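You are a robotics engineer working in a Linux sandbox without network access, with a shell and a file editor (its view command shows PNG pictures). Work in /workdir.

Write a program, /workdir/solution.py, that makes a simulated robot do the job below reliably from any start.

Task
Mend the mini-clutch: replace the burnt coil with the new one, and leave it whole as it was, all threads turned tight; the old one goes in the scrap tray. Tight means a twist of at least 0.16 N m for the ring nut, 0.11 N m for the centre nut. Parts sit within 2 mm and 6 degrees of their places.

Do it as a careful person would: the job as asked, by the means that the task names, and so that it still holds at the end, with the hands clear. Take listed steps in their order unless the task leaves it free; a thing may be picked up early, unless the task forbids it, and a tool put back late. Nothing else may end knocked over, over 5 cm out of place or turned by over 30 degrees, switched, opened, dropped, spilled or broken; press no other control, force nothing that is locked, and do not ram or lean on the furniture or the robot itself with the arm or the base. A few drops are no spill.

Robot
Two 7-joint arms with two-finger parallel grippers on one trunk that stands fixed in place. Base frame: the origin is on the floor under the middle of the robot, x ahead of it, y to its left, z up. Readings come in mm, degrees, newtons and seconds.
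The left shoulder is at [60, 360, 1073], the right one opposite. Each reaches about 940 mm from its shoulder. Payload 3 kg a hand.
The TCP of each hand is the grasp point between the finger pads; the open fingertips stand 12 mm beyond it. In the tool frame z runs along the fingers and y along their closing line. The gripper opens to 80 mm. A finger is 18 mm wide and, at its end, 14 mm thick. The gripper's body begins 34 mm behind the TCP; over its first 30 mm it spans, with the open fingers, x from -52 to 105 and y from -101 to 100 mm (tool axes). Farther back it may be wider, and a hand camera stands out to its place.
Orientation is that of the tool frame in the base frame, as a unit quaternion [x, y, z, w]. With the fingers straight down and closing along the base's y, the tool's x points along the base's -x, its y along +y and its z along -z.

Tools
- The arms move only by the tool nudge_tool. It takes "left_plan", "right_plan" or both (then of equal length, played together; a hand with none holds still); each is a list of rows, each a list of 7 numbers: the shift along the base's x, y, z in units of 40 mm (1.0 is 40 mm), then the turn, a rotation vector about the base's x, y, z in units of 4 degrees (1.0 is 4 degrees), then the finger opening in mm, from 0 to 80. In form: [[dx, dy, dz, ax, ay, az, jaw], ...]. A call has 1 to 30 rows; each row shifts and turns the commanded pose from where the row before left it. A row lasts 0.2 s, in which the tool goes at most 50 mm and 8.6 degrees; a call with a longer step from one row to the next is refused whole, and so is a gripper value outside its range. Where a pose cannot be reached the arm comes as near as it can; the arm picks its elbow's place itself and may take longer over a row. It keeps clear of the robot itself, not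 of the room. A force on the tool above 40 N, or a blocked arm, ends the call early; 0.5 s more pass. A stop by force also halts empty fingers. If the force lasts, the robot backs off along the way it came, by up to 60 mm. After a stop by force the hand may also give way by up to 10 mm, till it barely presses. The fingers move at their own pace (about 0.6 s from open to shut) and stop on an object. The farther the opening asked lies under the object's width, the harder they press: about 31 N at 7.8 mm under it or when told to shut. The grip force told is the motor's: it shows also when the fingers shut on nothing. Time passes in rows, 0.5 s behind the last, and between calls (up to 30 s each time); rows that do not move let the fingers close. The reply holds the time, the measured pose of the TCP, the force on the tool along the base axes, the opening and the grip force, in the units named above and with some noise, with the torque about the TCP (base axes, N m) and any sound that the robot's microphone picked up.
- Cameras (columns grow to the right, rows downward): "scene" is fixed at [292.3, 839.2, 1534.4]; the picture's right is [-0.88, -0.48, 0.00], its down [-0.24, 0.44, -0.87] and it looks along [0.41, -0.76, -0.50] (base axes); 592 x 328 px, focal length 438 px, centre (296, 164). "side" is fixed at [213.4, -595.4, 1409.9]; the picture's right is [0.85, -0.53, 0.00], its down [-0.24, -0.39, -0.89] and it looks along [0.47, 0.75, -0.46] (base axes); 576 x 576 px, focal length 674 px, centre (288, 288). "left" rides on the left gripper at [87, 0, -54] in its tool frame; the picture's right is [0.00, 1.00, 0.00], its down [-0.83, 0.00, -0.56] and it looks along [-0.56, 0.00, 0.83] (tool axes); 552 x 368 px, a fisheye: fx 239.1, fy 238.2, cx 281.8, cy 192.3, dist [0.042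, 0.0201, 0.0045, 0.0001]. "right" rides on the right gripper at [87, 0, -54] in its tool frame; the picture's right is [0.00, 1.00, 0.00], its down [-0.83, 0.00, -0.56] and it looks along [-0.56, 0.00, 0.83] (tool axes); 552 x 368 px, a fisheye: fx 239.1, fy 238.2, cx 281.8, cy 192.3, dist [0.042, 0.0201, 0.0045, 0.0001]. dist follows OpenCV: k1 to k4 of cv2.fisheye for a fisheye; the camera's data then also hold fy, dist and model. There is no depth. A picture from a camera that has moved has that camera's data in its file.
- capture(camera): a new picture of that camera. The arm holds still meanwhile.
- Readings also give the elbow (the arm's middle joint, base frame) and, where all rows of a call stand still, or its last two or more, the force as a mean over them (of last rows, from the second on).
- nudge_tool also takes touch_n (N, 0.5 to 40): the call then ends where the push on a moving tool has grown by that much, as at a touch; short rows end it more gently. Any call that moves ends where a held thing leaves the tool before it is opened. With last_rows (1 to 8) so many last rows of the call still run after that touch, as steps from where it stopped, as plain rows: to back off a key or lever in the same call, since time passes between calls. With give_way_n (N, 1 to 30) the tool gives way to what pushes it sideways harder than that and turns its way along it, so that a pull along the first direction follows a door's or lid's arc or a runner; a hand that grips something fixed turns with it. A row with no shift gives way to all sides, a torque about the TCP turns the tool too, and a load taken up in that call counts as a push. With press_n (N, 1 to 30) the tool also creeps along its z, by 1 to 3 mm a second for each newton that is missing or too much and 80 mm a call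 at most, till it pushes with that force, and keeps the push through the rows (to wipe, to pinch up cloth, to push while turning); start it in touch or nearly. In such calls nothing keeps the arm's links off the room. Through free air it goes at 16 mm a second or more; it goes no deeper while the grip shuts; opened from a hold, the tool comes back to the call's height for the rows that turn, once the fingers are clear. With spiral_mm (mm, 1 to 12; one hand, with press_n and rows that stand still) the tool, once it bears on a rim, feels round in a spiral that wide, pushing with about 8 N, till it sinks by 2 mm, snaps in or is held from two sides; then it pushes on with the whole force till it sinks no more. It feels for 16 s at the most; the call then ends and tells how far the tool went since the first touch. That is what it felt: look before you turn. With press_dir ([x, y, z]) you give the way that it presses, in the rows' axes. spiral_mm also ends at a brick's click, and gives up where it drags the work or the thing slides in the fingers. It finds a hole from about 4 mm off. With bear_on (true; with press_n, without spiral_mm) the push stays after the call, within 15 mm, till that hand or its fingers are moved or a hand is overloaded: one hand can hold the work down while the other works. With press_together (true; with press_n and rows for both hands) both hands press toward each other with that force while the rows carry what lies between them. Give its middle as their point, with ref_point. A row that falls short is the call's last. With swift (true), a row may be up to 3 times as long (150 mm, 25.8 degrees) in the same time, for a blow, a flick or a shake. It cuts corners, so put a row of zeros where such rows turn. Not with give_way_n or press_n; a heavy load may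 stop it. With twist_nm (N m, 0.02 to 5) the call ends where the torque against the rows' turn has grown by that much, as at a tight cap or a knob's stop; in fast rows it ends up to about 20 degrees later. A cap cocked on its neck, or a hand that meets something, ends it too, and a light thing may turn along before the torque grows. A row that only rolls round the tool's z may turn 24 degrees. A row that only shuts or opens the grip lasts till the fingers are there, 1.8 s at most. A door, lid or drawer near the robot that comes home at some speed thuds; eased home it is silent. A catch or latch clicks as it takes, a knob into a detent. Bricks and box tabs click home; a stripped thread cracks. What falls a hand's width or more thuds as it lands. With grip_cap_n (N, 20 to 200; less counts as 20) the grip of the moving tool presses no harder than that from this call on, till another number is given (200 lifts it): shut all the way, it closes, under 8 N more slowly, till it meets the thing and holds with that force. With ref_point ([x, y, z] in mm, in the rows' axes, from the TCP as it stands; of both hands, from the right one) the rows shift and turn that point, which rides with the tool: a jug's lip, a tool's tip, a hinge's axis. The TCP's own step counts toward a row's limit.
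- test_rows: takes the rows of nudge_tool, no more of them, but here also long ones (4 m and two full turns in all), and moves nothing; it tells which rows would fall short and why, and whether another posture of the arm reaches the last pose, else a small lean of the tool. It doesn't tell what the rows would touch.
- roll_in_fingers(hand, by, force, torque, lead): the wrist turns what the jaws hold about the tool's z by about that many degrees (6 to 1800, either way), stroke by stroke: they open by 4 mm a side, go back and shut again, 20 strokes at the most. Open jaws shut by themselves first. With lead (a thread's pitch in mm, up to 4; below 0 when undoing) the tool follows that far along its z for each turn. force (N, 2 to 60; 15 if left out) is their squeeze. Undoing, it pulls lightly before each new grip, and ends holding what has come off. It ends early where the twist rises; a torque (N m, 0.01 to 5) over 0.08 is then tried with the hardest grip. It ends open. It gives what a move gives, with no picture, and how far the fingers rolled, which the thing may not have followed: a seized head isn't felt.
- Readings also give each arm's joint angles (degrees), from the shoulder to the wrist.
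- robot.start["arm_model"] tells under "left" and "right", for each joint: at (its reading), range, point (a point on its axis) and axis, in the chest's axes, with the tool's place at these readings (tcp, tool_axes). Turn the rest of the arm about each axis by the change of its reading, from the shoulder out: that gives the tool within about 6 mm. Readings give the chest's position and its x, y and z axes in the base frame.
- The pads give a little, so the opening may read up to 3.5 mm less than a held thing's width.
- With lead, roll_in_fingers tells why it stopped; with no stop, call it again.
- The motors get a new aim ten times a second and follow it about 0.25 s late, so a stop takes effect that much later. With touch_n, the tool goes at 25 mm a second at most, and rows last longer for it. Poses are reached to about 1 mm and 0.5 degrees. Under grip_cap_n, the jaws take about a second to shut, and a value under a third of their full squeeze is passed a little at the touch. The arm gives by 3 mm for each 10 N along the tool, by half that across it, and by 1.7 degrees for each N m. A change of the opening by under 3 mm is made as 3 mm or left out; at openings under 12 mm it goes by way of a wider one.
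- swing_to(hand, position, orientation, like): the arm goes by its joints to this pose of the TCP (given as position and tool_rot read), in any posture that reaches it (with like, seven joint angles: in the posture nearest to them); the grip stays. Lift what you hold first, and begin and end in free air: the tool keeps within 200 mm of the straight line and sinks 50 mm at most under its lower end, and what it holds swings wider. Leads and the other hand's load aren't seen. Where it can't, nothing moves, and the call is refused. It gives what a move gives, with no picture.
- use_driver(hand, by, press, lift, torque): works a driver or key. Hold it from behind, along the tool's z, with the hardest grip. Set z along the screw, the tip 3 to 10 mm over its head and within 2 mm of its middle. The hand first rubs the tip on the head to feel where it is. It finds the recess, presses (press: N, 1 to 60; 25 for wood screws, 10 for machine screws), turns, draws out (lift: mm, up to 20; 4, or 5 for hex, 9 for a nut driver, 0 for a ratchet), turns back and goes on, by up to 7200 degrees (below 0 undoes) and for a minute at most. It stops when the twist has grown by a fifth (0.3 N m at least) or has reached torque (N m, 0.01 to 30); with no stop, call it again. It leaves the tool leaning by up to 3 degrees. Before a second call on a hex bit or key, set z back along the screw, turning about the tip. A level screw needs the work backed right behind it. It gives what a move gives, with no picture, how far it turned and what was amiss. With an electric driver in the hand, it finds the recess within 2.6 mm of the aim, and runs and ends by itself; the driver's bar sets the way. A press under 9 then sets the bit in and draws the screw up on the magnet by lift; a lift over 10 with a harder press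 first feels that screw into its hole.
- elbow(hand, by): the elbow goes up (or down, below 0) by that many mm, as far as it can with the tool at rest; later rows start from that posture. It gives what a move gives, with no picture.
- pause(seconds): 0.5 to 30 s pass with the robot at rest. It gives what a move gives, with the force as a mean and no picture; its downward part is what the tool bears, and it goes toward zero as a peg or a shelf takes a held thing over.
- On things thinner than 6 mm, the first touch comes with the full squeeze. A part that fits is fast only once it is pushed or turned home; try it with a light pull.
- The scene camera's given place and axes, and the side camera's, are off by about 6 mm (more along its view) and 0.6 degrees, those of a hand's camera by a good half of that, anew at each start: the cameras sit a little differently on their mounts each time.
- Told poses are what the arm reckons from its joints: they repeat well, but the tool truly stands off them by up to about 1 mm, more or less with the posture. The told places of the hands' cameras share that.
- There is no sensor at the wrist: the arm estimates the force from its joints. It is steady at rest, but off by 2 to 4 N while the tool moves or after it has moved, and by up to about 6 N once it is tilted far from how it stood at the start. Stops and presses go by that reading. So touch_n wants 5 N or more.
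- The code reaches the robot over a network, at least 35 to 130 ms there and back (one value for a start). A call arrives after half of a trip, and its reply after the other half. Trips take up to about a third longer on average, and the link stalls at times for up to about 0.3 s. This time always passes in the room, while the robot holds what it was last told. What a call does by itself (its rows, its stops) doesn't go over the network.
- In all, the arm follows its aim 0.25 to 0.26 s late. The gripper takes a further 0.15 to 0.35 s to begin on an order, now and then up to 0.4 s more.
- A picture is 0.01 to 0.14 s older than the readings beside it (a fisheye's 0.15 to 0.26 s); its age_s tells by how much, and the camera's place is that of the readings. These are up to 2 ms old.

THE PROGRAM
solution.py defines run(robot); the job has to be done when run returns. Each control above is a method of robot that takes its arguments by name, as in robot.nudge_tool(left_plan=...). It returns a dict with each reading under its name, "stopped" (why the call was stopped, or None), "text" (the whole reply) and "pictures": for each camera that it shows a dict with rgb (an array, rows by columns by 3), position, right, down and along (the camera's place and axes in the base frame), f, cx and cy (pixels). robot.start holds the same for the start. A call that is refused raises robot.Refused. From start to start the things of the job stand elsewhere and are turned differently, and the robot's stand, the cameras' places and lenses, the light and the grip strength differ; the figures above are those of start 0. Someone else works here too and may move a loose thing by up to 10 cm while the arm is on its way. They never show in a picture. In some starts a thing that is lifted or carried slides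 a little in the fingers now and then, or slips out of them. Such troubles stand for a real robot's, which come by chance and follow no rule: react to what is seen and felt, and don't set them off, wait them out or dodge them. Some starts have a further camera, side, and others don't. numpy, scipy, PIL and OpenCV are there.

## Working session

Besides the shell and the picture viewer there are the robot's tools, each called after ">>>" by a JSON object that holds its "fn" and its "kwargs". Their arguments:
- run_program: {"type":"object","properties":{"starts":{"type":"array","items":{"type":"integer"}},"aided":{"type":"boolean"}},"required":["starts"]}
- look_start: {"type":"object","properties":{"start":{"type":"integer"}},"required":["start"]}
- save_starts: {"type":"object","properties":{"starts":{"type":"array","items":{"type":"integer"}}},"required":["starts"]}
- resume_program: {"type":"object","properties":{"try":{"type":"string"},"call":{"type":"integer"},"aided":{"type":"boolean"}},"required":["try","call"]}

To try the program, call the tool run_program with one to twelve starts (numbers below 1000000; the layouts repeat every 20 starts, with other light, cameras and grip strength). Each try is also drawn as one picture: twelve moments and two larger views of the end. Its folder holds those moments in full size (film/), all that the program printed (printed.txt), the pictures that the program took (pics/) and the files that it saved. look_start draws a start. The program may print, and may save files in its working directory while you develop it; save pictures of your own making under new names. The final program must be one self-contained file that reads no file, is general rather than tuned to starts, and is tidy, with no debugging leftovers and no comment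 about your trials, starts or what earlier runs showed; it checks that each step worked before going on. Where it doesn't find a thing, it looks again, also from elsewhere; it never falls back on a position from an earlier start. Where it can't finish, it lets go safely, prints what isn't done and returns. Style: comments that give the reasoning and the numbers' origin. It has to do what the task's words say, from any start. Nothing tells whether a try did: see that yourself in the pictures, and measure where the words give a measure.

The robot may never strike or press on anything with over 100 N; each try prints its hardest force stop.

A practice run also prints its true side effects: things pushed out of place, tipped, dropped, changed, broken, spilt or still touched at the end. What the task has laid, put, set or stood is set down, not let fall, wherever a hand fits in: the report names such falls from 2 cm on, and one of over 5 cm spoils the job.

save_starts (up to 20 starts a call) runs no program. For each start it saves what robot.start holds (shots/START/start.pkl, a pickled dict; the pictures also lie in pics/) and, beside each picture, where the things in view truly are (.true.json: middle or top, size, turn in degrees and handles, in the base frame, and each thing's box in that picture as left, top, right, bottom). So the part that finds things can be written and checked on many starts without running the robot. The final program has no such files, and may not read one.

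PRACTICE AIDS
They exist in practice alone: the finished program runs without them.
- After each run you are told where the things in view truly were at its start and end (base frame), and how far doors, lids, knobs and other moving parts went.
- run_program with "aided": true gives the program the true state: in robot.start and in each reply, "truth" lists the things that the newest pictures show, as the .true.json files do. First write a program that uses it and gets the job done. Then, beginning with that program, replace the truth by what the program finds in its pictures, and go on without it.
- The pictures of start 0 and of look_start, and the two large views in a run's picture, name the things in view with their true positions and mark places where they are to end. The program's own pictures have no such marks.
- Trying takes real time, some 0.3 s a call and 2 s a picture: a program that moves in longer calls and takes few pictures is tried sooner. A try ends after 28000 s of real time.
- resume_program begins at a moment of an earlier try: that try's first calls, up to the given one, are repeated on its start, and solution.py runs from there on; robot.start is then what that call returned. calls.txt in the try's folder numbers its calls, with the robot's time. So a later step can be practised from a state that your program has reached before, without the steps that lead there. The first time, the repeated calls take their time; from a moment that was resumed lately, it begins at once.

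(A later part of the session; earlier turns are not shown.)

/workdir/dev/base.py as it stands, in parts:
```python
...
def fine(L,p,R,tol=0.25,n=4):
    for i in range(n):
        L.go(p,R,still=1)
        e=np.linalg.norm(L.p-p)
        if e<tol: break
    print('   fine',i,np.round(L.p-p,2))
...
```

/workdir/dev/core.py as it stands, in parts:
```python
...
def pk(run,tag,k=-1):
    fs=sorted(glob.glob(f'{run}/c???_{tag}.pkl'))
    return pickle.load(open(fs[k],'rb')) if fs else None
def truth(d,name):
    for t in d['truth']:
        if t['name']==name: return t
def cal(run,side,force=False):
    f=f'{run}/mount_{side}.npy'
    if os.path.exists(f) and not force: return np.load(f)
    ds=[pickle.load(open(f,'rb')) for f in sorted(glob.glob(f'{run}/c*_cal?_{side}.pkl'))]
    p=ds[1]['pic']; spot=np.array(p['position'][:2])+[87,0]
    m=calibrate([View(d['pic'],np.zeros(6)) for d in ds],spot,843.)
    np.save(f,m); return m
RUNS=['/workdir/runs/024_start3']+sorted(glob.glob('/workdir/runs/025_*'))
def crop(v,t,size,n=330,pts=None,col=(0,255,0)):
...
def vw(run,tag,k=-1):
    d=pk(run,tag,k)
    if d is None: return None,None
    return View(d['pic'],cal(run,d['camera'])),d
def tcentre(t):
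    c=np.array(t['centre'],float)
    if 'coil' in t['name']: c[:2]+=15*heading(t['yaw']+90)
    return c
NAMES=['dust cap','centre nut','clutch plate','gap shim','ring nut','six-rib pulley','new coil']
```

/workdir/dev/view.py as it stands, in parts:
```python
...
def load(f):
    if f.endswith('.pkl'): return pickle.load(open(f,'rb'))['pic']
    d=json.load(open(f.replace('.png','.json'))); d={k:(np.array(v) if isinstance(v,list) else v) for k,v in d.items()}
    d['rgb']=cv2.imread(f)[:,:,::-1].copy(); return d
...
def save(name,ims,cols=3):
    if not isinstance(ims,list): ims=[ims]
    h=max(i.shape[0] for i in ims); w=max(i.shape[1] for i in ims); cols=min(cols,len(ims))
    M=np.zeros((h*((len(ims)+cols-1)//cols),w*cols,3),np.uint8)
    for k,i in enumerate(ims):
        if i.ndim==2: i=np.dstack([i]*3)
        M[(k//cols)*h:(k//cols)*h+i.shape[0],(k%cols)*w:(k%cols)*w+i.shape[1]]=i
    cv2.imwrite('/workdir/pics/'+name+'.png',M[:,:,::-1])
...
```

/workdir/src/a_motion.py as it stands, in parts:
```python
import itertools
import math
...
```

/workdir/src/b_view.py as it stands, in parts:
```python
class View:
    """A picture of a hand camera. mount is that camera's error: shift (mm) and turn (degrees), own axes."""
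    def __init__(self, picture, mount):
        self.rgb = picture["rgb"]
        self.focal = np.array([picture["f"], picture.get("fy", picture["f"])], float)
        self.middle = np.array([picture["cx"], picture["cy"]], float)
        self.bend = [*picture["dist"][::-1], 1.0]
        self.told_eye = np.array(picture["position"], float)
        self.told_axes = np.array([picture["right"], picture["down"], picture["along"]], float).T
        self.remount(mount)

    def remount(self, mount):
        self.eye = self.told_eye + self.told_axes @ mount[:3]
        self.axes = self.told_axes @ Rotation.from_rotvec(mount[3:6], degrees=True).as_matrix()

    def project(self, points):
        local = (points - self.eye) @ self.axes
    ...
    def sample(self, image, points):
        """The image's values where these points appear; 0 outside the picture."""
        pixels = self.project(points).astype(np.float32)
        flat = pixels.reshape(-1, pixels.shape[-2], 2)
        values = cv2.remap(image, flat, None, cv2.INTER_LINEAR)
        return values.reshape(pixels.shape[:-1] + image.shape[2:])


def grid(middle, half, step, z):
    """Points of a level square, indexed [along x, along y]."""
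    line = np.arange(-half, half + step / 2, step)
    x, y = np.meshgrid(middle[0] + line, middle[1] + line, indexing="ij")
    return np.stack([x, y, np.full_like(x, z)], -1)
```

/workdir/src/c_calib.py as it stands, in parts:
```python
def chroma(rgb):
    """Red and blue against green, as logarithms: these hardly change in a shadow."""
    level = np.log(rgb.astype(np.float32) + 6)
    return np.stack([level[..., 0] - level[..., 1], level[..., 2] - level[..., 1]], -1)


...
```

```bash
cd /workdir && sed -i "s/flat = pixels.reshape(-1, pixels.shape\[-2\], 2)/flat = pixels.reshape(-1, pixels.shape[-2], 2)/" src/b_view.py && cat > /tmp/t2b.py <<'E'
exec(open('/workdir/dev/core.py').read())
from scipy.ndimage import maximum_filter
for n,R,H in [('six-rib pulley',53,38),('new coil',41,28)]:
    rs=np.arange(1,R,0.25); zs=np.arange(-3,H,0.25); acc=np.zeros((len(zs),len(rs),3)); k=0
    for run in RUNS:
        for tag in ('near_','far_','parked_'):
            v,d=vw(run,tag+n.replace(' ',''))
            if v is None or truth(d,n) is None: continue
            c=tcentre(truth(d,n)); az=np.arctan2(*(v.eye-c)[1::-1]); tab=cal(run,d['camera'])[6]
            a=az+np.linspace(-np.pi,np.pi,36,endpoint=False); img=v.rgb.astype(np.float32)
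            def P(dr): return np.stack(np.broadcast_arrays(c[0]+(rs[None,:,None]+dr)*np.cos(a),c[1]+(rs[None,:,None]+dr)*np.sin(a),tab+zs[:,None,None]),-1).reshape(len(zs),-1,3)
            g=np.sqrt(np.linalg.norm(v.sample(img,P(.5))-v.sample(img,P(-.5)),axis=-1)).reshape(len(zs),len(rs),-1)
            near=np.cos(a-az)>0
            acc[...,0]+=g[...,near].mean(-1); acc[...,2]+=g[...,~near].mean(-1); acc[...,1]+=g.mean(-1); k+=1
    acc/=k; 
    for ch,nm in ((0,'near'),(2,'far'),(1,'all')):
        A=acc[...,ch]; m=(A==maximum_filter(A,9)); I=np.argwhere(m); I=sorted(I,key=lambda i:-A[tuple(i)])[:9]
        print(n,nm,[(float(rs[j]),float(zs[i]),round(float(A[i,j]),1)) for i,j in I])
ims=[]
for run in RUNS[1:5]:
  for n in NAMES:
    v,d=vw(run,'near_'+n.replace(' ',''))
    if v is None or truth(d,n) is None: ims.append(np.zeros((200,200,3),np.uint8)); continue
    t=truth(d,n); ims.append(crop(v,tcentre(t),max(t['size'][:2])*1.25+10,200))
save('near',ims,7)
E
python3 /tmp/t2b.py
```

```text
six-rib pulley near [(15.5, 32.25, 8.3), (21.25, 31.5, 8.2), (17.75, 31.5, 8.0), (15.5, 28.0, 7.7), (35.0, 24.0, 7.4), (29.5, 23.75, 7.2), (29.5, 21.5, 7.1), (17.5, 25.0, 6.9), (44.25, 24.5, 6.6)]
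six-rib pulley far [(15.25, 31.5, 7.5), (21.25, 31.75, 7.3), (17.25, 32.5, 7.3), (18.0, 28.75, 7.0), (13.5, 35.75, 7.0), (14.75, 37.5, 7.0), (18.0, 37.75, 6.4), (22.25, 27.25, 6.4), (23.25, 24.25, 6.3)]
six-rib pulley all [(15.25, 31.75, 7.9), (21.25, 31.5, 7.8), (17.75, 31.75, 7.6), (35.0, 23.75, 6.8), (18.75, 27.5, 6.8), (19.0, 37.75, 6.7), (29.5, 23.75, 6.6), (22.75, 26.75, 6.2), (24.25, 22.0, 6.0)]
new coil near [(26.75, 22.0, 7.9), (27.25, 26.0, 7.8), (34.5, 26.75, 7.5), (15.25, 16.0, 7.4), (15.0, 14.25, 7.4), (14.75, 12.5, 7.4), (14.5, -2.0, 6.1), (40.75, 20.5, 2.3), (1.0, 24.75, 2.0)]
new coil far [(35.5, 22.75, 6.2), (28.0, 22.25, 6.2), (15.25, 16.0, 4.6), (26.75, 2.25, 4.4), (18.75, 9.0, 4.4), (40.75, -1.0, 3.9), (17.25, -3.0, 3.7), (20.5, 27.5, 3.1), (21.25, 25.0, 3.1)]
new coil all [(27.25, 24.5, 6.9), (34.5, 25.25, 6.9), (15.25, 16.0, 6.1), (26.0, 5.5, 5.5), (15.25, 2.0, 4.8), (34.0, 1.75, 4.8), (34.75, 9.0, 4.8), (40.75, 27.75, 2.1), (6.75, 24.75, 2.1)]
```

View /workdir/pics/near.png

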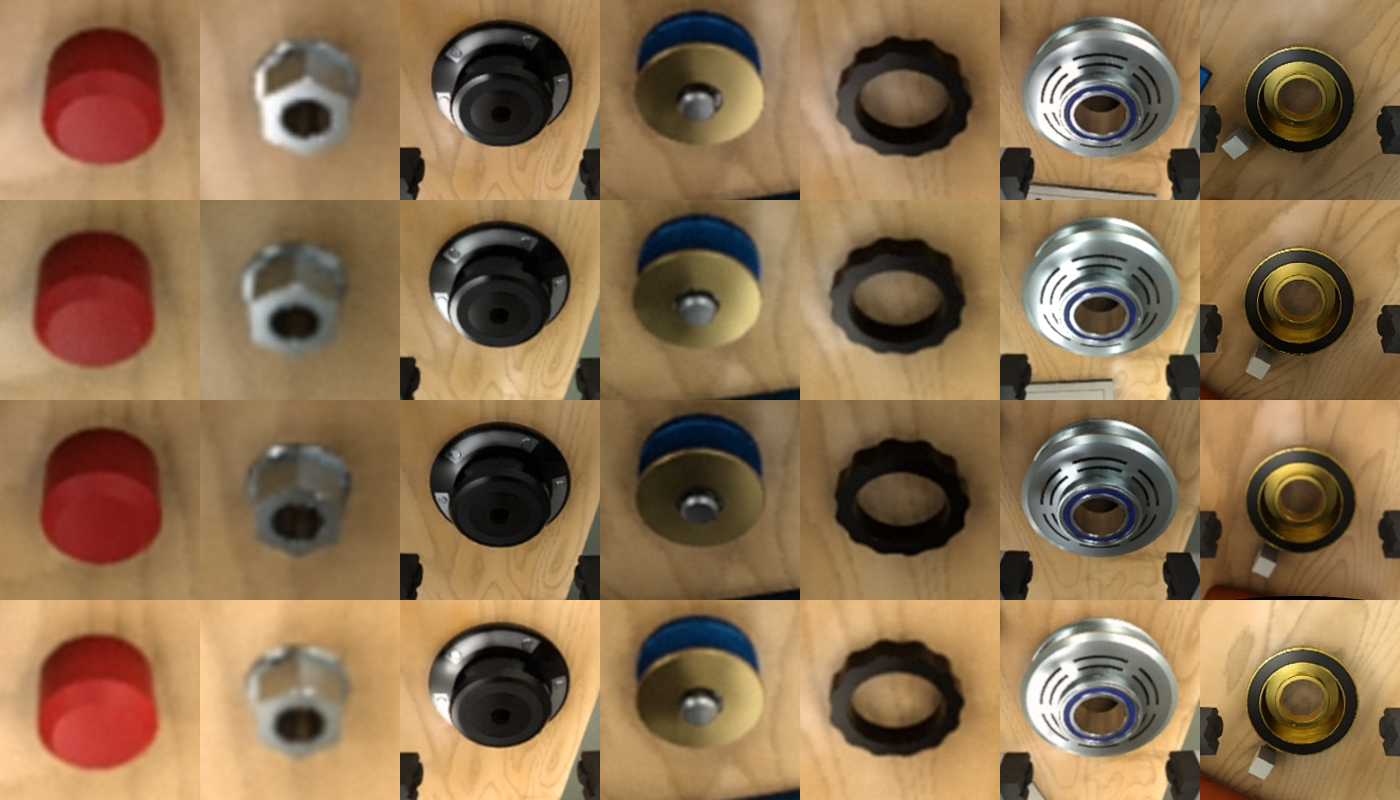

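```bash
cd /workdir && cat > /tmp/v2.py <<'E'
exec(open('/workdir/dev/core.py').read())
ims=[]
for run in [RUNS[1],RUNS[3],RUNS[4]]:
    v,d=vw(run,'axis0'); C=np.array(truth(d,'dust cap')['centre'][:2])
    ims.append(crop(v,[*(C+[-15,0]),1000],170,280))
    for tag in ('right_over','on_old','above_newcoil','in_newcoil'):
        v,d=vw(run,tag); ims.append(crop(v,[*(C+[-15,0]),994],170,280))
save('a',ims,5)
ims=[pk(RUNS[1],t)['pic']['rgb'] for t in ('cal_hi_left','cal_hi_right','axis0','axis-90','right_over','tray')]
save('b',ims,3)
E
python3 /tmp/v2.py
```

```text
(no output)
```

View /workdir/pics/a.png

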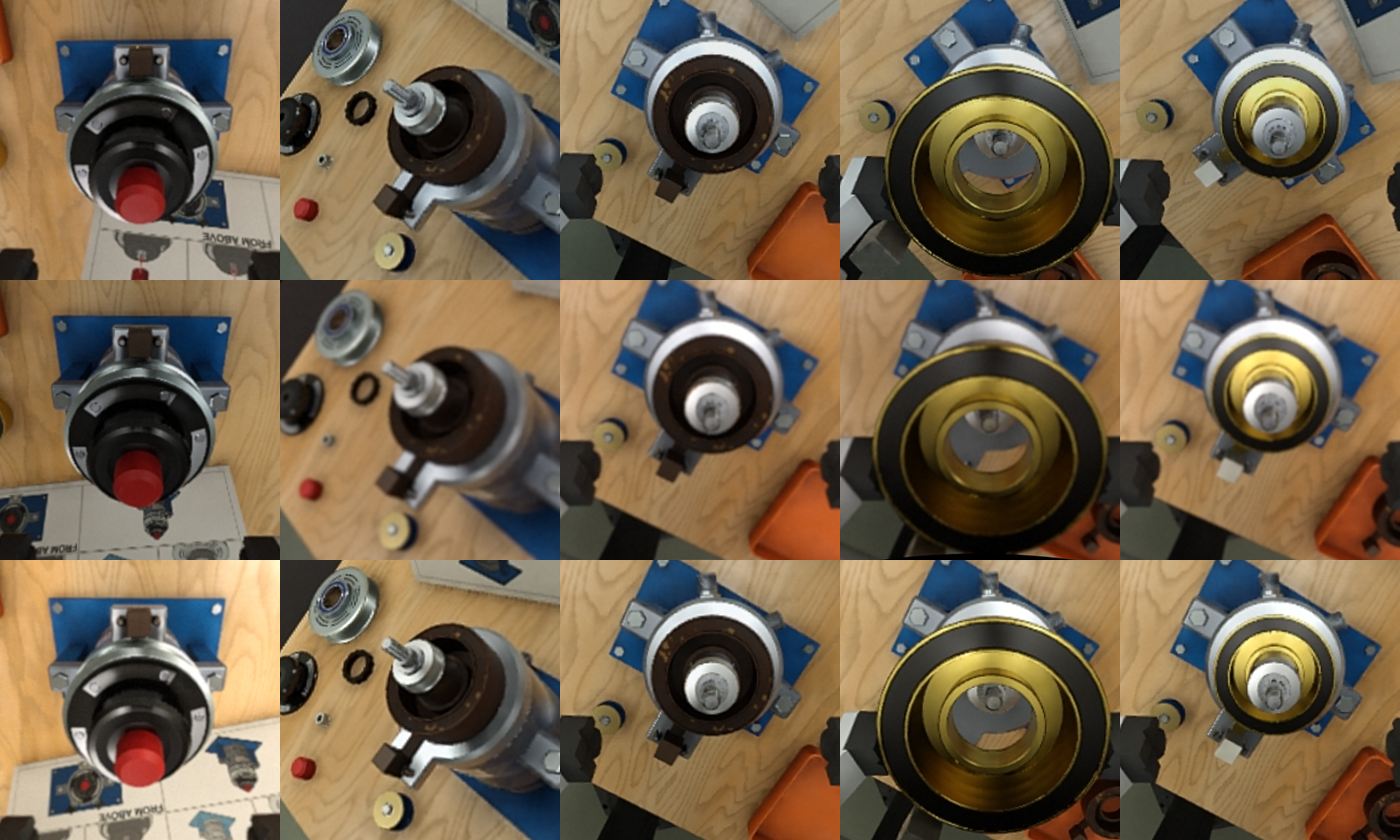

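View /workdir/pics/b.png

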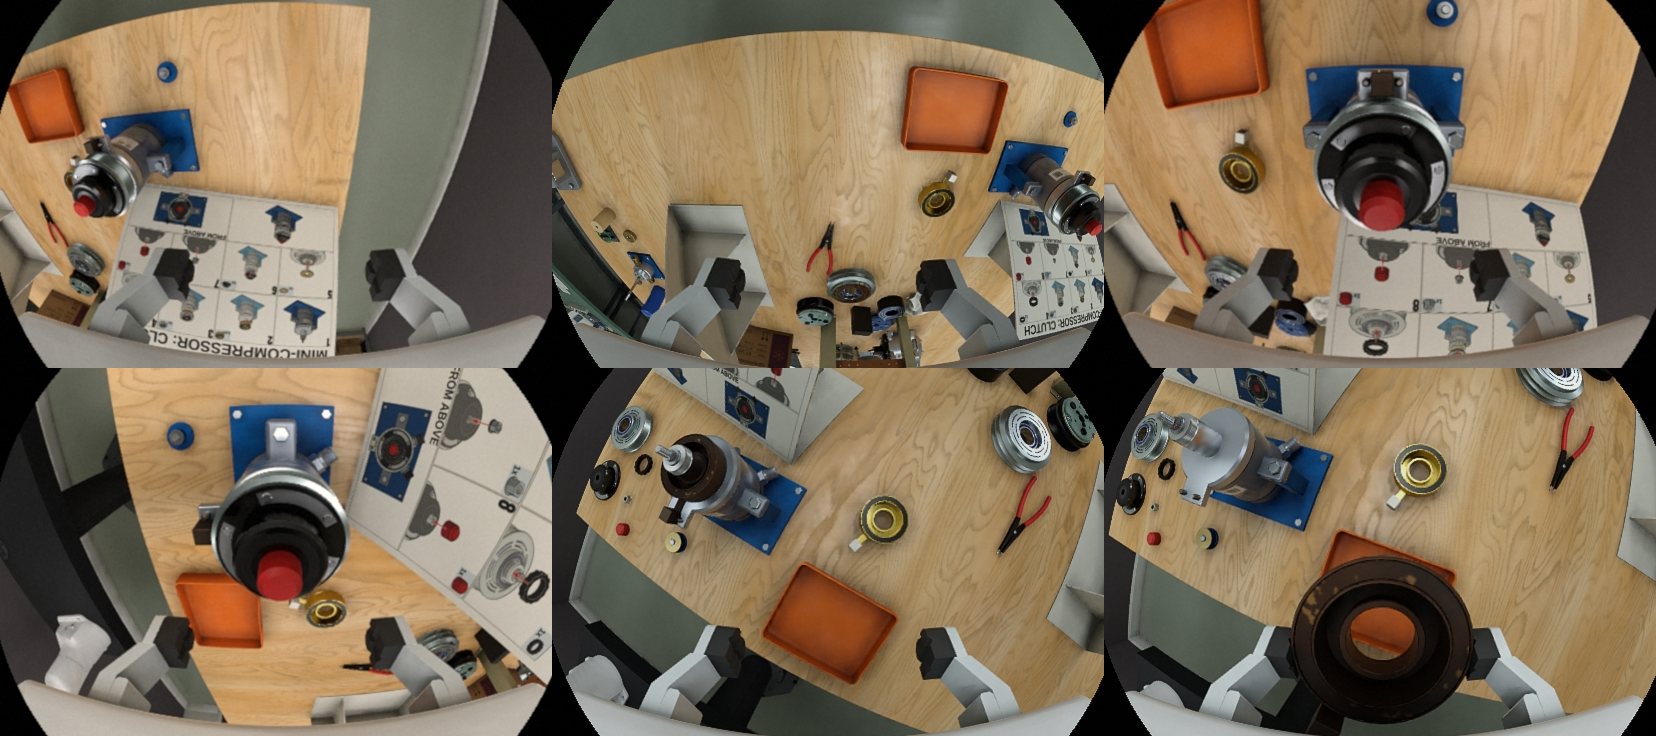

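```bash
cd /workdir && cat > src/a0_head.py <<'E'
E
rm src/a0_head.py
cat > src/d_parts.py <<'E'


@dataclass(frozen=True)
class Part:
    """Sizes are in mm, read off the parts in the pictures and with the jaws."""
    name: str
    seat: float         # underside above the table when fitted
    height: float
    radius: float
    width: float        # what the jaws read when they hold it
    grip: float         # TCP above the underside when they do
    squeeze: float      # N; 200 is the hardest grip
    colours: tuple      # rings (radius, height, paint) by which it is recognised
    edges: tuple        # circles (radius, height, side that shows: 1 near, -1 far, 0 all)
    pitch: float = 0.0
    lean: float = 0.0


CAP = Part("dust cap", 187, 18, 12.5, 24.2, 14.5, 200,
           ((6, 17, "red"), (8, 2, "red"), (25, 9, "unred")),
           ((12.5, 0.25, 1), (12.2, 15, -1)))
NUT = Part("centre nut", 186, 10, 8.5, 12.5, 16.0, 30,
           ((4, 9, "thing"), (5, 9, "grey"), (17, 5, "wood")),
           ((3.75, 8.8, 0), (7.7, 1, 1), (6.7, 10, -1)), pitch=1.25)
PLATE = Part("clutch plate", 160, 26, 44, 57.8, 24, 200,
             ((12, 26, "dark"), (22, 26, "dark"), (37, 3, "thing"), (58, 12, "undark")),
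             ((44, 2, 1), (29, 22, -1)))
SHIM = Part("gap shim", 180, 2, 17.5, 34.0, 10.3, 20,
            (),
            ((17.5, 1, 0), (5.2, 2, 0)))
RING = Part("ring nut", 168, 9, 21, 41.0, 14.8, 30,
            ((17.5, 5, "dark"), (5, 4, "wood"), (30, 4, "undark")),
            ((20.6, 0.5, 1), (20.6, 8.7, -1), (14.4, 8, 1), (14.4, 0.25, -1)), pitch=1.5)
PULLEY = Part("six-rib pulley", 135, 33, 48, 50.8, 38, 200,
              ((19.5, 32, "blue"), (40, 24, "grey"), (27, 28, "grey"), (64, 12, "unblue")),
              ((15.25, 31.75, 0), (17.6, 31.75, 0), (21.25, 31.6, 0)))
COIL = Part("new coil", 130, 24, 36.5, 72.5, 20.2, 200,
            ((31.5, 24, "dark"), (21, 12, "gold"), (48, 12, "undark")),
            ((27.5, 24, 0), (35, 24, 0), (15.25, 16, 0)), lean=32.0)
PEG = Part("peg", 0, 21, 18, 0, 0, 0,
           ((11, 16, "blue"), (12, 2, "blue"), (32, 8, "wood")),
           ((17.75, 0.5, 1), (17.75, 16, -1)))


def paints(rgb):
    """Masks of the paints, judged against the table's wood so that light and colour cast drop out."""
    rgb = cv2.GaussianBlur(rgb.astype(np.float32), (0, 0), 0.6)
    tint, green = chroma(rgb), rgb[..., 1]
    woodlike = (abs(tint[..., 0] - 0.25) < 0.2) & (abs(tint[..., 1] + 0.5) < 0.38) & (green > 60)
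    if woodlike.sum() < 500:
        woodlike = green >= 0
    red, blue = np.moveaxis(tint - np.median(tint[woodlike], axis=0), -1, 0)
    light = green / np.median(green[woodlike])
    # Against wood, steel and black read (-0.2, 0.33), the cap (0.8, 0.3), blue paint about (-1, 0.8),
    # brass (0, -0.5) and the tray (0.5, -0.3). The limits lie halfway.
    wood = (np.hypot(red, blue) < 0.22) & (light > 0.45)
    masks = {"wood": wood, "thing": ~wood,
             "grey": (np.hypot(red + 0.2, blue - 0.35) < 0.25) & ~wood,
             "dark": (light < 0.42) & (abs(red + 0.1) < 0.4) & (blue > -0.2) & (blue < 0.6),
             "red": (red > 0.5) & (blue > 0.0),
             "blue": (blue > 0.55) & (red < 0),
             "gold": (blue < -0.22) & (red < 0.25),
             "orange": (red > 0.27) & (blue < 0.0)}
    masks["white"] = masks["grey"] & (light > 0.6)
    for name in ("red", "blue", "dark"):
        masks["un" + name] = ~masks[name]
    return {name: mask.astype(np.float32) for name, mask in masks.items()}


def likeness(view, part, around, reach, z):
    """For each place within reach: how well the part's rings of colour fit, 0 to 1."""
    step, shares = 2.0, []
    for radius, height, paint in part.colours:
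        rim = math.ceil(radius / step) + 1
        cells = np.arange(-rim, rim + 1) * step
        ring = np.clip(1 - abs(np.hypot(cells[:, None], cells) - radius) / step, 0, 1)
        flat = view.sample(view.paint[paint], grid(around, reach + rim * step, step, z + height))
        shares.append(cv2.filter2D(flat, -1, ring / ring.sum())[rim:-rim, rim:-rim])
    return np.prod(np.maximum(shares, 0), axis=0) ** (1 / len(shares)), grid(around, reach, step, z)[..., :2]


def contrast(view, points, across):
    """How strongly the colour changes across these points; the root keeps glints from dominating."""
    image = view.rgb.astype(np.float32)
    change = view.sample(image, points + across) - view.sample(image, points - across)
    return np.sqrt(np.linalg.norm(change, axis=-1))


def peak(score, middle, reach, steps):
    """The place within reach of the middle where score(places) is highest, searched coarse to fine."""
    for step in steps:
        places = grid(middle, reach, step, 0)[..., :2].reshape(-1, 2)
        values = score(places)
        middle, reach = places[values.argmax()], 2 * step
    return middle, values.max()


def fit_edges(view, part, xy, z, reach=4.0):
    """Where the part's circles lie best on the picture's edges, and how strong these are."""
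    toward = view.eye[:2] - xy
    angles = math.atan2(toward[1], toward[0]) + np.radians(np.arange(0, 360, 6))
    outward = np.stack([np.cos(angles), np.sin(angles), 0 * angles], -1)
    facing = np.cos(angles - angles[0])
    shown = [outward[facing * side >= -0.01] for _, _, side in part.edges]
    rim = np.concatenate([radius * out + [0, 0, z + height] for out, (radius, height, _) in zip(shown, part.edges)])
    across = np.concatenate(shown) * np.linalg.norm(view.eye - [*xy, z]) / view.focal[0]   # a pixel either side

    def score(places):
        return contrast(view, rim + np.pad(places, ((0, 0), (0, 1)))[:, None], across).mean(-1)

    return peak(score, xy, reach, (0.5, 0.1))
E
python3 - <<'E'
import re
s=open('/workdir/src/b_view.py').read()
s=s.replace("        self.remount(mount)\n\n    def remount","        self.remount(mount)\n\n    @functools.cached_property\n    def paint(self):\n        return paints(self.rgb)\n\n    def remount")
open('/workdir/src/b_view.py','w').write(s)
s=open('/workdir/src/a_motion.py').read()
s=s.replace("import itertools","import functools\nimport itertools")
open('/workdir/src/a_motion.py','w').write(s)
E
cat > /tmp/t3.py <<'E'
exec(open('/workdir/dev/core.py').read())
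PARTS={p.name:p for p in (CAP,NUT,PLATE,RING,PULLEY,COIL)}
res={n:[] for n in PARTS}
for run in RUNS:
    for f in sorted(glob.glob(run+'/c*.pkl')):
        tag=os.path.basename(f)[5:-4]
        if not tag.startswith(('far_','near_','parked_','right_over','cal_hi','in_')): continue
        d=pickle.load(open(f,'rb')); m=cal(run,d['camera']); v=View(d['pic'],m)
        tcp=np.array(d[d['camera']+'_position'])
        for n,p in PARTS.items():
            t=truth(d,n)
            on=t is not None and t['foot_top_z'][0]<842
            c=tcentre(t)[:2] if on else None
            if tag.startswith('in_'): continue
            S,P=likeness(v,p,tcp[:2],140,m[6])
            if on and np.abs(c-tcp[:2]).max()<110:
                near=np.linalg.norm(P-c,axis=-1)<6; far=np.linalg.norm(P-c,axis=-1)>max(p.radius*.6,10)
                b=P[np.unravel_index(S.argmax(),S.shape)]
                res[n].append((S[near].max(),S[far].max(),np.linalg.norm(b-c),run[-8:],tag,np.round(c-tcp[:2])))
            elif not on or np.abs(c-tcp[:2]).max()>170:
                b=P[np.unravel_index(S.argmax(),S.shape)]
                res[n].append((9,S.max(),0,run[-8:],tag,np.round(b)))
for n,r in res.items():
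    print('==',n,len(r),sum(x[0]<9 for x in r))
    print(' lowest true',[(round(float(x[0]),2),x[3],x[4],x[5]) for x in sorted(r,key=lambda x:x[0])[:5]])
    print(' highest false',[(round(float(x[1]),2),x[3],x[4],x[5]) for x in sorted(r,key=lambda x:-x[1])[:5]])
    print(' worst err',[(round(float(x[2]),1),x[3],x[4]) for x in sorted(r,key=lambda x:-x[2])[:5]])
E
time python3 /tmp/t3.py
```

```text
Traceback (most recent call last):
  File "/tmp/t3.py", line 9, in <module>
    tcp=np.array(d[d['camera']+'_position'])
                 ~^^^^^^^^^^^^^^^^^^^^^^^^^
KeyError: 'right_position'

real	0m0.497s
user	0m0.531s
sys	0m0.065s
```

```bash
cd /workdir && cat >> dev/core.py <<'E'
def tcp_of(d):
    p=d['pic']; A=np.array([p['right'],p['down'],p['along']]).T
    T=np.array([[0,1,0],[-.83,0,-.56],[-.56,0,.83]]).T
    return np.array(p['position'])-A@np.linalg.inv(T)@[87,0,-54]
E
python3 - <<'E'
import pickle,glob
d=pickle.load(open(glob.glob('/workdir/runs/025_start0/c*far_newcoil.pkl')[0],'rb')); print(d.keys())
d=pickle.load(open(glob.glob('/workdir/runs/024_start3/c*cal_hi_right.pkl')[0],'rb')); print(d.keys())
E
sed -i "s/tcp=np.array(d\[d\['camera'\]+'_position'\])/tcp=tcp_of(d)/" /tmp/t3.py; time python3 /tmp/t3.py
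```

```text
dict_keys(['stopped', 'text', 'time', 'left_position', 'left_tool_rot', 'left_force', 'left_wrist_torque', 'left_grip_width', 'left_grasp_force', 'left_joint angles', 'left_elbow', 'right_position', 'right_tool_rot', 'right_force', 'right_wrist_torque', 'right_grip_width', 'right_grasp_force', 'right_joint angles', 'right_elbow', "right joints allow a turn about the tool's z of", 'chest position', 'chest axes', 'taken', 'truth', 'pic', 'camera'])
dict_keys(['pic', 'camera', 'stopped', 'text', 'taken', 'truth'])
== dust cap 105 38
 lowest true [(0.87, '_start17', 'near_dustcap', array([0., 1.])), (0.9, '_start17', 'parked_dustcap', array([-0.,  0.])), (0.98, '5_start0', 'near_dustcap', array([-0., -1.])), (0.98, '_start18', 'near_dustcap', array([1., 1.])), (0.98, '_start11', 'parked_dustcap', array([-1.,  1.]))]
 highest false [(0.79, '_start17', 'parked_centrenut', array([-56., -24.])), (0.79, '_start11', 'parked_centrenut', array([-56., -24.])), (0.77, '_start11', 'near_centrenut', array([-57., -24.])), (0.77, '5_start6', 'parked_centrenut', array([-55., -24.])), (0.76, '_start12', 'parked_centrenut', array([-55., -26.]))]
 worst err [(4.4, '_start17', 'far_centrenut'), (4.2, '_start11', 'parked_centrenut'), (4.0, '5_start6', 'parked_centrenut'), (4.0, '_start11', 'far_centrenut'), (3.3, '_start18', 'parked_centrenut')]
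== centre nut 124 61
 lowest true [(0.9, '_start17', 'near_clutchplate', array([ -4., -90.])), (0.91, '5_start6', 'near_clutchplate', array([ -5., -90.])), (0.92, '5_start6', 'parked_clutchplate', array([ -5., -90.])), (0.93, '_start17', 'parked_clutchplate', array([ -4., -90.])), (0.93, '4_start3', 'near_clutchplate', array([ -6., -89.]))]
 highest false [(0.99, '5_start6', 'right_over', array([715., -64.])), (0.99, '_start18', 'right_over', array([745.,  28.])), (0.99, '4_start3', 'right_over', array([729., -68.])), (0.98, '_start12', 'right_over', array([721., -98.])), (0.98, '5_start0', 'right_over', array([741., -60.]))]
 worst err [(5.1, '4_start3', 'far_centrenut'), (4.3, '_start11', 'far_centrenut'), (4.2, '5_start0', 'far_centrenut'), (4.2, '_start18', 'far_centrenut'), (2.8, '_start12', 'far_centrenut')]
== clutch plate 145 42
 lowest true [(0.63, '_start17', 'far_ringnut', array([-71.,  91.])), (0.69, '5_start0', 'far_ringnut', array([-70.,  88.])), (0.69, '_start11', 'far_ringnut', array([-69.,  91.])), (0.7, '5_start6', 'far_ringnut', array([-70.,  91.])), (0.71, '4_start3', 'far_ringnut', array([-68.,  90.]))]
 highest false [(0.96, '_start18', 'far_gapshim', array([712., 196.])), (0.96, '_start12', 'far_gapshim', array([714.,  95.])), (0.95, '5_start6', 'far_gapshim', array([713.,  87.])), (0.95, '_start11', 'far_gapshim', array([715.,  43.])), (0.95, '4_start3', 'far_gapshim', array([711.,  96.]))]
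 worst err [(11.4, '5_start6', 'far_ringnut'), (11.3, '_start17', 'far_ringnut'), (10.6, '_start11', 'far_ringnut'), (8.9, '_start17', 'near_ringnut'), (8.5, '5_start0', 'far_ringnut')]
== ring nut 168 44
 lowest true [(0.59, '5_start6', 'near_ringnut', array([ 62., -50.])), (0.9, '_start18', 'far_ringnut', array([2., 0.])), (0.93, '4_start3', 'far_ringnut', array([-0.,  0.])), (0.93, '5_start6', 'far_ringnut', array([-1.,  0.])), (0.94, '5_start0', 'far_ringnut', array([-0., -2.]))]
 highest false [(0.95, '5_start6', 'near_ringnut', array([ 62., -50.])), (0.77, '5_start0', 'near_six-ribpulley', array([-49., -81.])), (0.73, '5_start0', 'parked_six-ribpulley', array([-49., -81.])), (0.73, '4_start3', 'parked_six-ribpulley', array([-50., -80.])), (0.71, '_start17', 'near_dustcap', array([496., 287.]))]
 worst err [(75.5, '5_start6', 'near_ringnut'), (4.5, '_start18', 'far_ringnut'), (3.9, '5_start0', 'near_ringnut'), (3.0, '5_start0', 'parked_ringnut'), (3.0, '5_start6', 'far_ringnut')]
== six-rib pulley 168 21
 lowest true [(0.91, '5_start6', 'far_six-ribpulley', array([1., 2.])), (0.92, '_start18', 'far_six-ribpulley', array([ 1., -0.])), (0.93, '4_start3', 'far_six-ribpulley', array([0., 1.])), (0.93, '5_start0', 'far_six-ribpulley', array([ 0., -0.])), (0.94, '_start11', 'near_six-ribpulley', array([-0.,  1.]))]
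 highest false [(0.82, '_start11', 'far_six-ribpulley', array([-1.,  1.])), (0.8, '_start11', 'near_six-ribpulley', array([-0.,  1.])), (0.8, '_start11', 'parked_six-ribpulley', array([-1.,  1.])), (0.8, '5_start0', 'far_six-ribpulley', array([ 0., -0.])), (0.79, '5_start0', 'parked_six-ribpulley', array([ 1., -1.]))]
 worst err [(2.1, '5_start0', 'far_six-ribpulley'), (1.9, '5_start6', 'parked_six-ribpulley'), (1.5, '5_start6', 'near_six-ribpulley'), (1.3, '4_start3', 'parked_six-ribpulley'), (1.2, '_start11', 'far_six-ribpulley')]
== new coil 159 20
 lowest true [(0.0, '4_start3', 'right_over', array([103.,  49.])), (0.0, '5_start6', 'right_over', array([94., 45.])), (0.35, '5_start0', 'near_newcoil', array([ 6., 56.])), (0.63, '_start12', 'right_over', array([99., -2.])), (0.8, '_start18', 'far_newcoil', array([ 1., -0.]))]
 highest false [(0.76, '5_start0', 'near_newcoil', array([ 6., 56.])), (0.58, '5_start6', 'near_newcoil', array([0., 0.])), (0.55, '5_start0', 'near_newcoil', array([ 0., -0.])), (0.53, '4_start3', 'near_newcoil', array([ 1., -1.])), (0.53, '_start18', 'near_newcoil', array([1., 0.]))]
 worst err [(39.6, '5_start6', 'right_over'), (28.0, '5_start0', 'near_newcoil'), (27.1, '4_start3', 'right_over'), (2.5, '_start17', 'right_over'), (1.6, '_start12', 'near_newcoil')]
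real	0m11.456s
user	0m10.674s
sys	0m0.794s
```

```bash
cd /workdir && cat > /tmp/v3.py <<'E'
exec(open('/workdir/dev/core.py').read())
COL={'wood':(200,170,110),'grey':(150,150,160),'dark':(20,20,20),'red':(255,0,0),'blue':(0,0,255),'gold':(255,255,0),'orange':(255,120,0),'white':(255,255,255)}
def show(v):
    im=np.zeros_like(v.rgb); im[:]=(0,160,0)
    for k,c in COL.items(): im[v.paint[k]>0]=c
    return im
ims=[]
for run,tag in [(RUNS[0],'right_over'),(RUNS[6],'right_over'),(RUNS[4],'far_ringnut')]:
    v,d=vw(run,tag); ims+=[v.rgb,show(v)]
save('a',ims,2)
E
python3 /tmp/v3.py
```

```text
(no output)
```

View /workdir/pics/a.png

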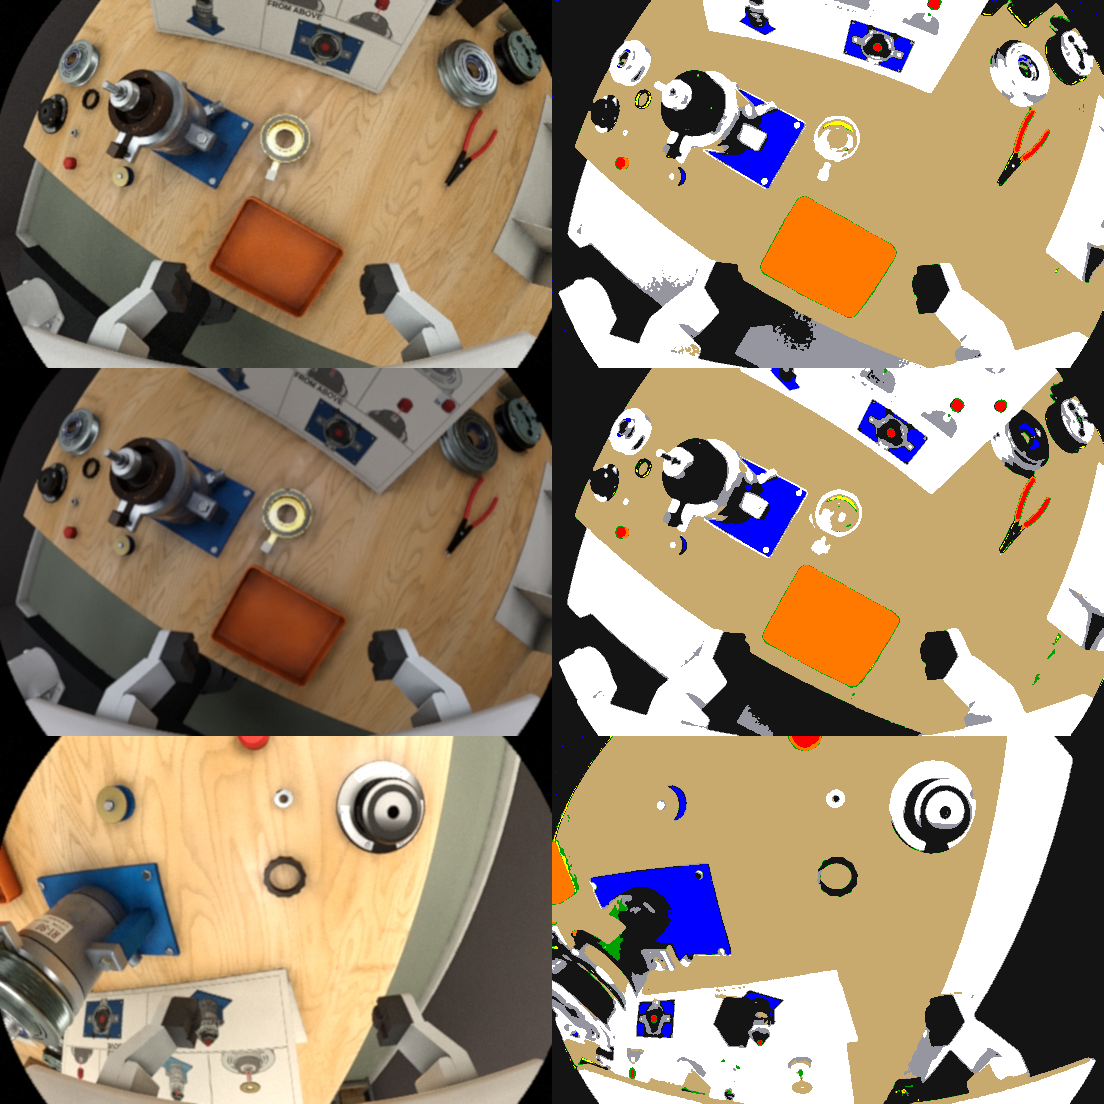

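```bash
cd /workdir && python3 - <<'E'
s=open('/workdir/src/d_parts.py').read()
s=s.replace('''((6, 17, "red"), (8, 2, "red"), (25, 9, "unred"))''','''((6, 17, "red"), (8, 2, "red"), (25, 9, "wood"))''')
s=s.replace('''((4, 9, "thing"), (5, 9, "grey"), (17, 5, "wood"))''','''((4.5, 9, "grey"), (16, 5, "wood"))''')
s=s.replace('''((12, 26, "dark"), (22, 26, "dark"), (37, 3, "thing"), (58, 12, "undark"))''','''((18, 26, "grey"), (38, 3, "grey"), (56, 10, "wood"))''')
s=s.replace('''((17.5, 5, "dark"), (5, 4, "wood"), (30, 4, "undark"))''','''((17.5, 5, "thing"), (7, 4, "wood"), (29, 4, "wood"))''')
s=s.replace('''((19.5, 32, "blue"), (40, 24, "grey"), (27, 28, "grey"), (64, 12, "unblue"))''','''((21, 32, "thing"), (42, 24, "thing"), (62, 12, "wood"))''')
s=s.replace('''((31.5, 24, "dark"), (21, 12, "gold"), (48, 12, "undark"))''','''((31.5, 24, "thing"), (20, 14, "warm"), (47, 12, "wood"))''')
a=s.index('    masks = {"wood"'); b=s.index('    return {name: mask')
s=s[:a]+'''    grey = (np.hypot(red + 0.2, blue - 0.35) < 0.3) & ~wood
    masks = {"wood": wood, "thing": ~wood, "grey": grey, "white": grey & (light > 0.6),
             "warm": blue < 0.2,
             "red": (red > 0.5) & (blue > 0),
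             "blue": (blue > 0.55) & (red < 0),
             "orange": (red > 0.27) & (blue < 0)}
'''+s[b:]
s=s.replace("np.prod(np.maximum(shares, 0), axis=0) ** (1 / len(shares))","np.prod(shares, axis=0)")
open('/workdir/src/d_parts.py','w').write(s)
E
cat > /tmp/t3.py <<'E'
exec(open('/workdir/dev/core.py').read())
from scipy.ndimage import maximum_filter
PARTS={p.name:p for p in (CAP,NUT,PLATE,RING,PULLEY,COIL)}
res={n:([],[]) for n in PARTS}
for run in RUNS:
    C=np.array(truth(pk(run,'axis0'),'dust cap')['centre'][:2])
    for f in sorted(glob.glob(run+'/c*.pkl')):
        tag=os.path.basename(f)[5:-4]
        if not tag.startswith(('far_','near_','parked_','right_over','cal_hi')): continue
        d=pickle.load(open(f,'rb')); m=cal(run,d['camera']); v=View(d['pic'],m)
        tcp=tcp_of(d)
        for n,p in PARTS.items():
            if (n=='new coil')!=(d['camera']=='right'): continue
            t=truth(d,n)
            on=t is not None and t['foot_top_z'][0]<842
            c=tcentre(t)[:2] if on else np.array([0,0])
            S,P=likeness(v,p,tcp[:2],140,m[6]); S=cv2.GaussianBlur(S,(0,0),1.0)
            got=False
            for i,j in np.argwhere((S==maximum_filter(S,9))&(S>0.25)):
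                xy,e=fit_edges(v,p,P[i,j],m[6],6)
                if np.linalg.norm(xy-c)<5: res[n][0].append((S[i,j],e,np.linalg.norm(xy-c),run[-8:],tag,xy-c,c-tcp[:2])); got=True
                else:
                    other=[t['name'] for t in d['truth'] if 'centre' in t and np.linalg.norm(tcentre(t)[:2]-xy)<max(t['size'][:2])/2+5]
                    res[n][1].append((S[i,j],e,run[-8:],tag,np.round(xy-C),other))
            if on and not got and np.abs(c-tcp[:2]).max()<110: print('MISS',n,run[-8:],tag,c-tcp[:2])
pickle.dump(res,open('/tmp/res.pkl','wb'))
for n,(T,F) in res.items():
    print('==',n,len(T),len(F))
    print(' lowest true S',[(round(float(x[0]),2),round(float(x[1]),1),x[3],x[4],np.round(x[6])) for x in sorted(T,key=lambda x:x[0])[:4]])
    print(' lowest true e',[(round(float(x[0]),2),round(float(x[1]),1),x[3],x[4]) for x in sorted(T,key=lambda x:x[1])[:4]])
    print(' false',[(round(float(x[0]),2),round(float(x[1]),1),*x[2:]) for x in sorted(F,key=lambda x:-x[0]*x[1])[:6]])
    for pre in ('near_','parked_','far_'):
        E=np.array([x[5] for x in T if x[4]==pre+n.replace(' ','')])
        if len(E): print('  ',pre,len(E),'mean',E.mean(0),'sd',E.std(0),'max',np.abs(E).max(0))
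E
time python3 /tmp/t3.py
```

```text
Traceback (most recent call last):
  File "/tmp/t3.py", line 23, in <module>
    other=[t['name'] for t in d['truth'] if 'centre' in t and np.linalg.norm(tcentre(t)[:2]-xy)<max(t['size'][:2])/2+5]
                                                                                                    ~^^^^^^^^
KeyError: 'size'

real	0m5.777s
user	0m5.216s
sys	0m0.743s
```

```bash
cd /workdir && sed -i "s/if 'centre' in t and np/if 'centre' in t and 'size' in t and np/" /tmp/t3.py; time python3 /tmp/t3.py
```

```text
MISS new coil 5_start0 near_newcoil [ 6.1  55.69]
MISS ring nut 5_start6 near_ringnut [ 61.96 -49.88]
== dust cap 80 0
 lowest true S [(0.26, 10.0, '_start17', 'parked_gapshim', array([-45., 135.])), (0.34, 9.7, '_start17', 'near_gapshim', array([-46., 137.])), (0.37, 9.0, '5_start6', 'parked_gapshim', array([-45., 135.])), (0.38, 9.8, '4_start3', 'parked_gapshim', array([-44., 135.]))]
 lowest true e [(0.94, 7.0, '_start11', 'near_centrenut'), (0.95, 7.3, '_start11', 'parked_centrenut'), (0.95, 7.5, '_start12', 'parked_centrenut'), (0.95, 7.5, '5_start6', 'parked_centrenut')]
 false []
   near_ 6 mean [-0.18 -0.16] sd [0.71 0.6 ] max [1.62 1.14]
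   parked_ 7 mean [-0.28 -0.4 ] sd [0.54 0.46] max [1.34 1.04]
   far_ 6 mean [-0.28 -0.46] sd [0.78 0.74] max [1.46 1.77]
== centre nut 69 2862
 lowest true S [(0.4, 7.0, '5_start0', 'far_six-ribpulley', array([-125.,  -80.])), (0.45, 8.7, '_start17', 'far_six-ribpulley', array([-125.,  -80.])), (0.46, 8.7, '4_start3', 'far_six-ribpulley', array([-125.,  -79.])), (0.47, 7.2, '5_start6', 'far_six-ribpulley', array([-124.,  -79.]))]
 lowest true e [(0.71, 6.6, '_start12', 'parked_centrenut'), (0.67, 6.6, '_start12', 'near_centrenut'), (0.67, 6.9, '_start18', 'parked_centrenut'), (0.65, 7.0, '5_start6', 'parked_clutchplate')]
 false [(0.87, 7.1, '4_start3', 'far_gapshim', array([-122.,   65.]), ['gap shim']), (0.7, 8.4, '_start12', 'far_gapshim', array([-120.,   65.]), ['gap shim']), (0.73, 7.5, '5_start0', 'far_gapshim', array([-121.,   66.]), ['gap shim']), (0.72, 7.2, '_start11', 'far_gapshim', array([-120.,   64.]), ['gap shim']), (0.81, 6.4, '_start18', 'far_gapshim', array([-122.,   64.]), ['gap shim']), (0.67, 7.2, '5_start6', 'far_gapshim', array([-121.,   64.]), ['gap shim'])]
   near_ 6 mean [-0.19 -0.24] sd [0.52 0.55] max [1.  1.1]
   parked_ 7 mean [ 0.31 -0.55] sd [0.95 0.54] max [1.75 1.27]
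   far_ 6 mean [ 0.23 -0.46] sd [0.92 0.69] max [1.25 1.49]
== clutch plate 43 336
 lowest true S [(0.26, 6.7, '_start12', 'far_six-ribpulley', array([-119.,    9.])), (0.52, 6.5, '5_start6', 'near_ringnut', array([-69.,  91.])), (0.52, 8.8, '_start11', 'near_ringnut', array([-70.,  91.])), (0.53, 7.2, '5_start6', 'parked_ringnut', array([-69.,  91.]))]
 lowest true e [(0.52, 6.5, '5_start6', 'near_ringnut'), (0.26, 6.7, '_start12', 'far_six-ribpulley'), (0.53, 7.2, '5_start6', 'parked_ringnut'), (0.73, 8.0, '_start12', 'parked_ringnut')]
 false [(0.8, 7.9, '_start18', 'far_six-ribpulley', array([  7., 309.]), ['six-rib pulley']), (0.77, 7.6, '_start11', 'far_six-ribpulley', array([  9., 308.]), ['six-rib pulley']), (0.74, 7.9, '4_start3', 'far_six-ribpulley', array([  8., 309.]), ['six-rib pulley']), (0.77, 7.5, '5_start6', 'far_six-ribpulley', array([  8., 309.]), ['six-rib pulley']), (0.76, 7.5, '5_start0', 'far_six-ribpulley', array([ 16., 300.]), ['six-rib pulley']), (0.78, 7.2, '_start17', 'far_six-ribpulley', array([  9., 309.]), ['six-rib pulley'])]
   near_ 7 mean [ 0.54 -0.27] sd [0.74 0.48] max [1.48 1.05]
   parked_ 7 mean [ 0.74 -0.46] sd [0.93 0.58] max [2.66 1.35]
   far_ 7 mean [ 0.2  -0.54] sd [0.74 0.58] max [1.59 1.3 ]
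== ring nut 43 29
 lowest true S [(0.77, 10.6, '_start17', 'far_ringnut', array([0., 2.])), (0.77, 7.0, '5_start6', 'near_ringnut', array([1., 0.])), (0.79, 7.2, '5_start6', 'near_ringnut', array([ 13., -11.])), (0.8, 9.7, '_start11', 'far_ringnut', array([1., 1.]))]
 lowest true e [(0.77, 7.0, '5_start6', 'near_ringnut'), (0.79, 7.2, '5_start6', 'near_ringnut'), (0.88, 7.3, '_start11', 'parked_ringnut'), (0.87, 7.4, '5_start6', 'parked_ringnut')]
 false [(0.89, 7.1, '5_start6', 'near_ringnut', array([-36., 220.]), []), (0.33, 6.6, '_start18', 'far_gapshim', array([-127.,   66.]), ['gap shim']), (0.33, 6.2, '_start17', 'far_gapshim', array([-125.,   66.]), ['gap shim']), (0.4, 4.9, '_start11', 'near_gapshim', array([-121.,   65.]), ['gap shim']), (0.35, 5.2, '_start17', 'near_gapshim', array([-122.,   66.]), ['gap shim']), (0.37, 4.7, '5_start6', 'near_gapshim', array([-122.,   66.]), ['gap shim'])]
   near_ 8 mean [-0.29 -0.24] sd [0.64 0.65] max [1.26 1.07]
   parked_ 7 mean [-0.02 -0.42] sd [0.85 0.62] max [1.47 1.24]
   far_ 7 mean [-0.37 -0.5 ] sd [0.87 0.78] max [1.65 1.34]
== six-rib pulley 21 899
 lowest true S [(0.9, 9.8, '5_start6', 'near_six-ribpulley', array([1., 1.])), (0.91, 9.7, '5_start6', 'parked_six-ribpulley', array([1., 2.])), (0.91, 8.7, '_start17', 'parked_six-ribpulley', array([-0.,  1.])), (0.92, 9.9, '_start11', 'parked_six-ribpulley', array([-1.,  1.]))]
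 lowest true e [(0.93, 7.7, '_start12', 'near_six-ribpulley'), (0.93, 7.8, '_start12', 'parked_six-ribpulley'), (0.94, 8.5, '_start18', 'near_six-ribpulley'), (0.94, 8.6, '_start18', 'parked_six-ribpulley')]
 false [(0.39, 7.0, '_start18', 'far_clutchplate', array([-116.,  307.]), ['clutch plate']), (0.39, 6.6, '_start12', 'far_clutchplate', array([-113.,  306.]), ['clutch plate']), (0.4, 6.2, '_start18', 'far_clutchplate', array([-124.,  311.]), ['clutch plate']), (0.37, 6.8, '_start17', 'far_ringnut', array([-111.,  299.]), ['clutch plate']), (0.4, 6.1, '_start12', 'far_clutchplate', array([-120.,  307.]), ['clutch plate']), (0.39, 6.1, '5_start0', 'far_clutchplate', array([-114.,  308.]), ['clutch plate'])]
   near_ 7 mean [-0.48 -0.12] sd [0.44 0.48] max [1.32 1.15]
   parked_ 7 mean [ 0.4  -0.33] sd [0.46 0.56] max [1.38 1.17]
   far_ 7 mean [ 0.01 -0.46] sd [0.79 0.55] max [1.2  1.24]
== new coil 22 277
 lowest true S [(0.48, 9.3, '_start12', 'right_over', array([99., -2.])), (0.53, 11.1, '_start18', 'right_over', array([119.,  44.])), (0.54, 9.7, '4_start3', 'right_over', array([103.,  49.])), (0.64, 6.7, '5_start6', 'near_newcoil', array([0., 0.]))]
 lowest true e [(0.64, 6.7, '5_start6', 'near_newcoil'), (0.85, 8.2, '_start12', 'near_newcoil'), (0.79, 8.3, '_start12', 'far_newcoil'), (0.75, 8.4, '4_start3', 'near_newcoil')]
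 false [(0.75, 10.3, '5_start0', 'near_newcoil', array([  79., -192.]), ['new coil']), (0.43, 6.3, '_start17', 'parked_burntcoil', array([  54., -237.]), ['new coil']), (0.48, 4.9, '_start12', 'parked_burntcoil', array([  50., -201.]), ['new coil']), (0.45, 4.6, '_start18', 'cal_hi_right', array([ -65., -297.]), ['scrap tray']), (0.43, 4.6, '_start17', 'cal_hi_right', array([ -63., -297.]), ['scrap tray']), (0.47, 4.1, '_start17', 'cal_hi_right', array([-142., -297.]), ['scrap tray'])]
   near_ 8 mean [-0.04 -0.34] sd [0.7  0.64] max [1.33 1.41]
   far_ 7 mean [-0.5   0.03] sd [0.71 0.61] max [1.57 1.2 ]
real	1m44.670s
user	1m28.671s
sys	0m17.408s
```

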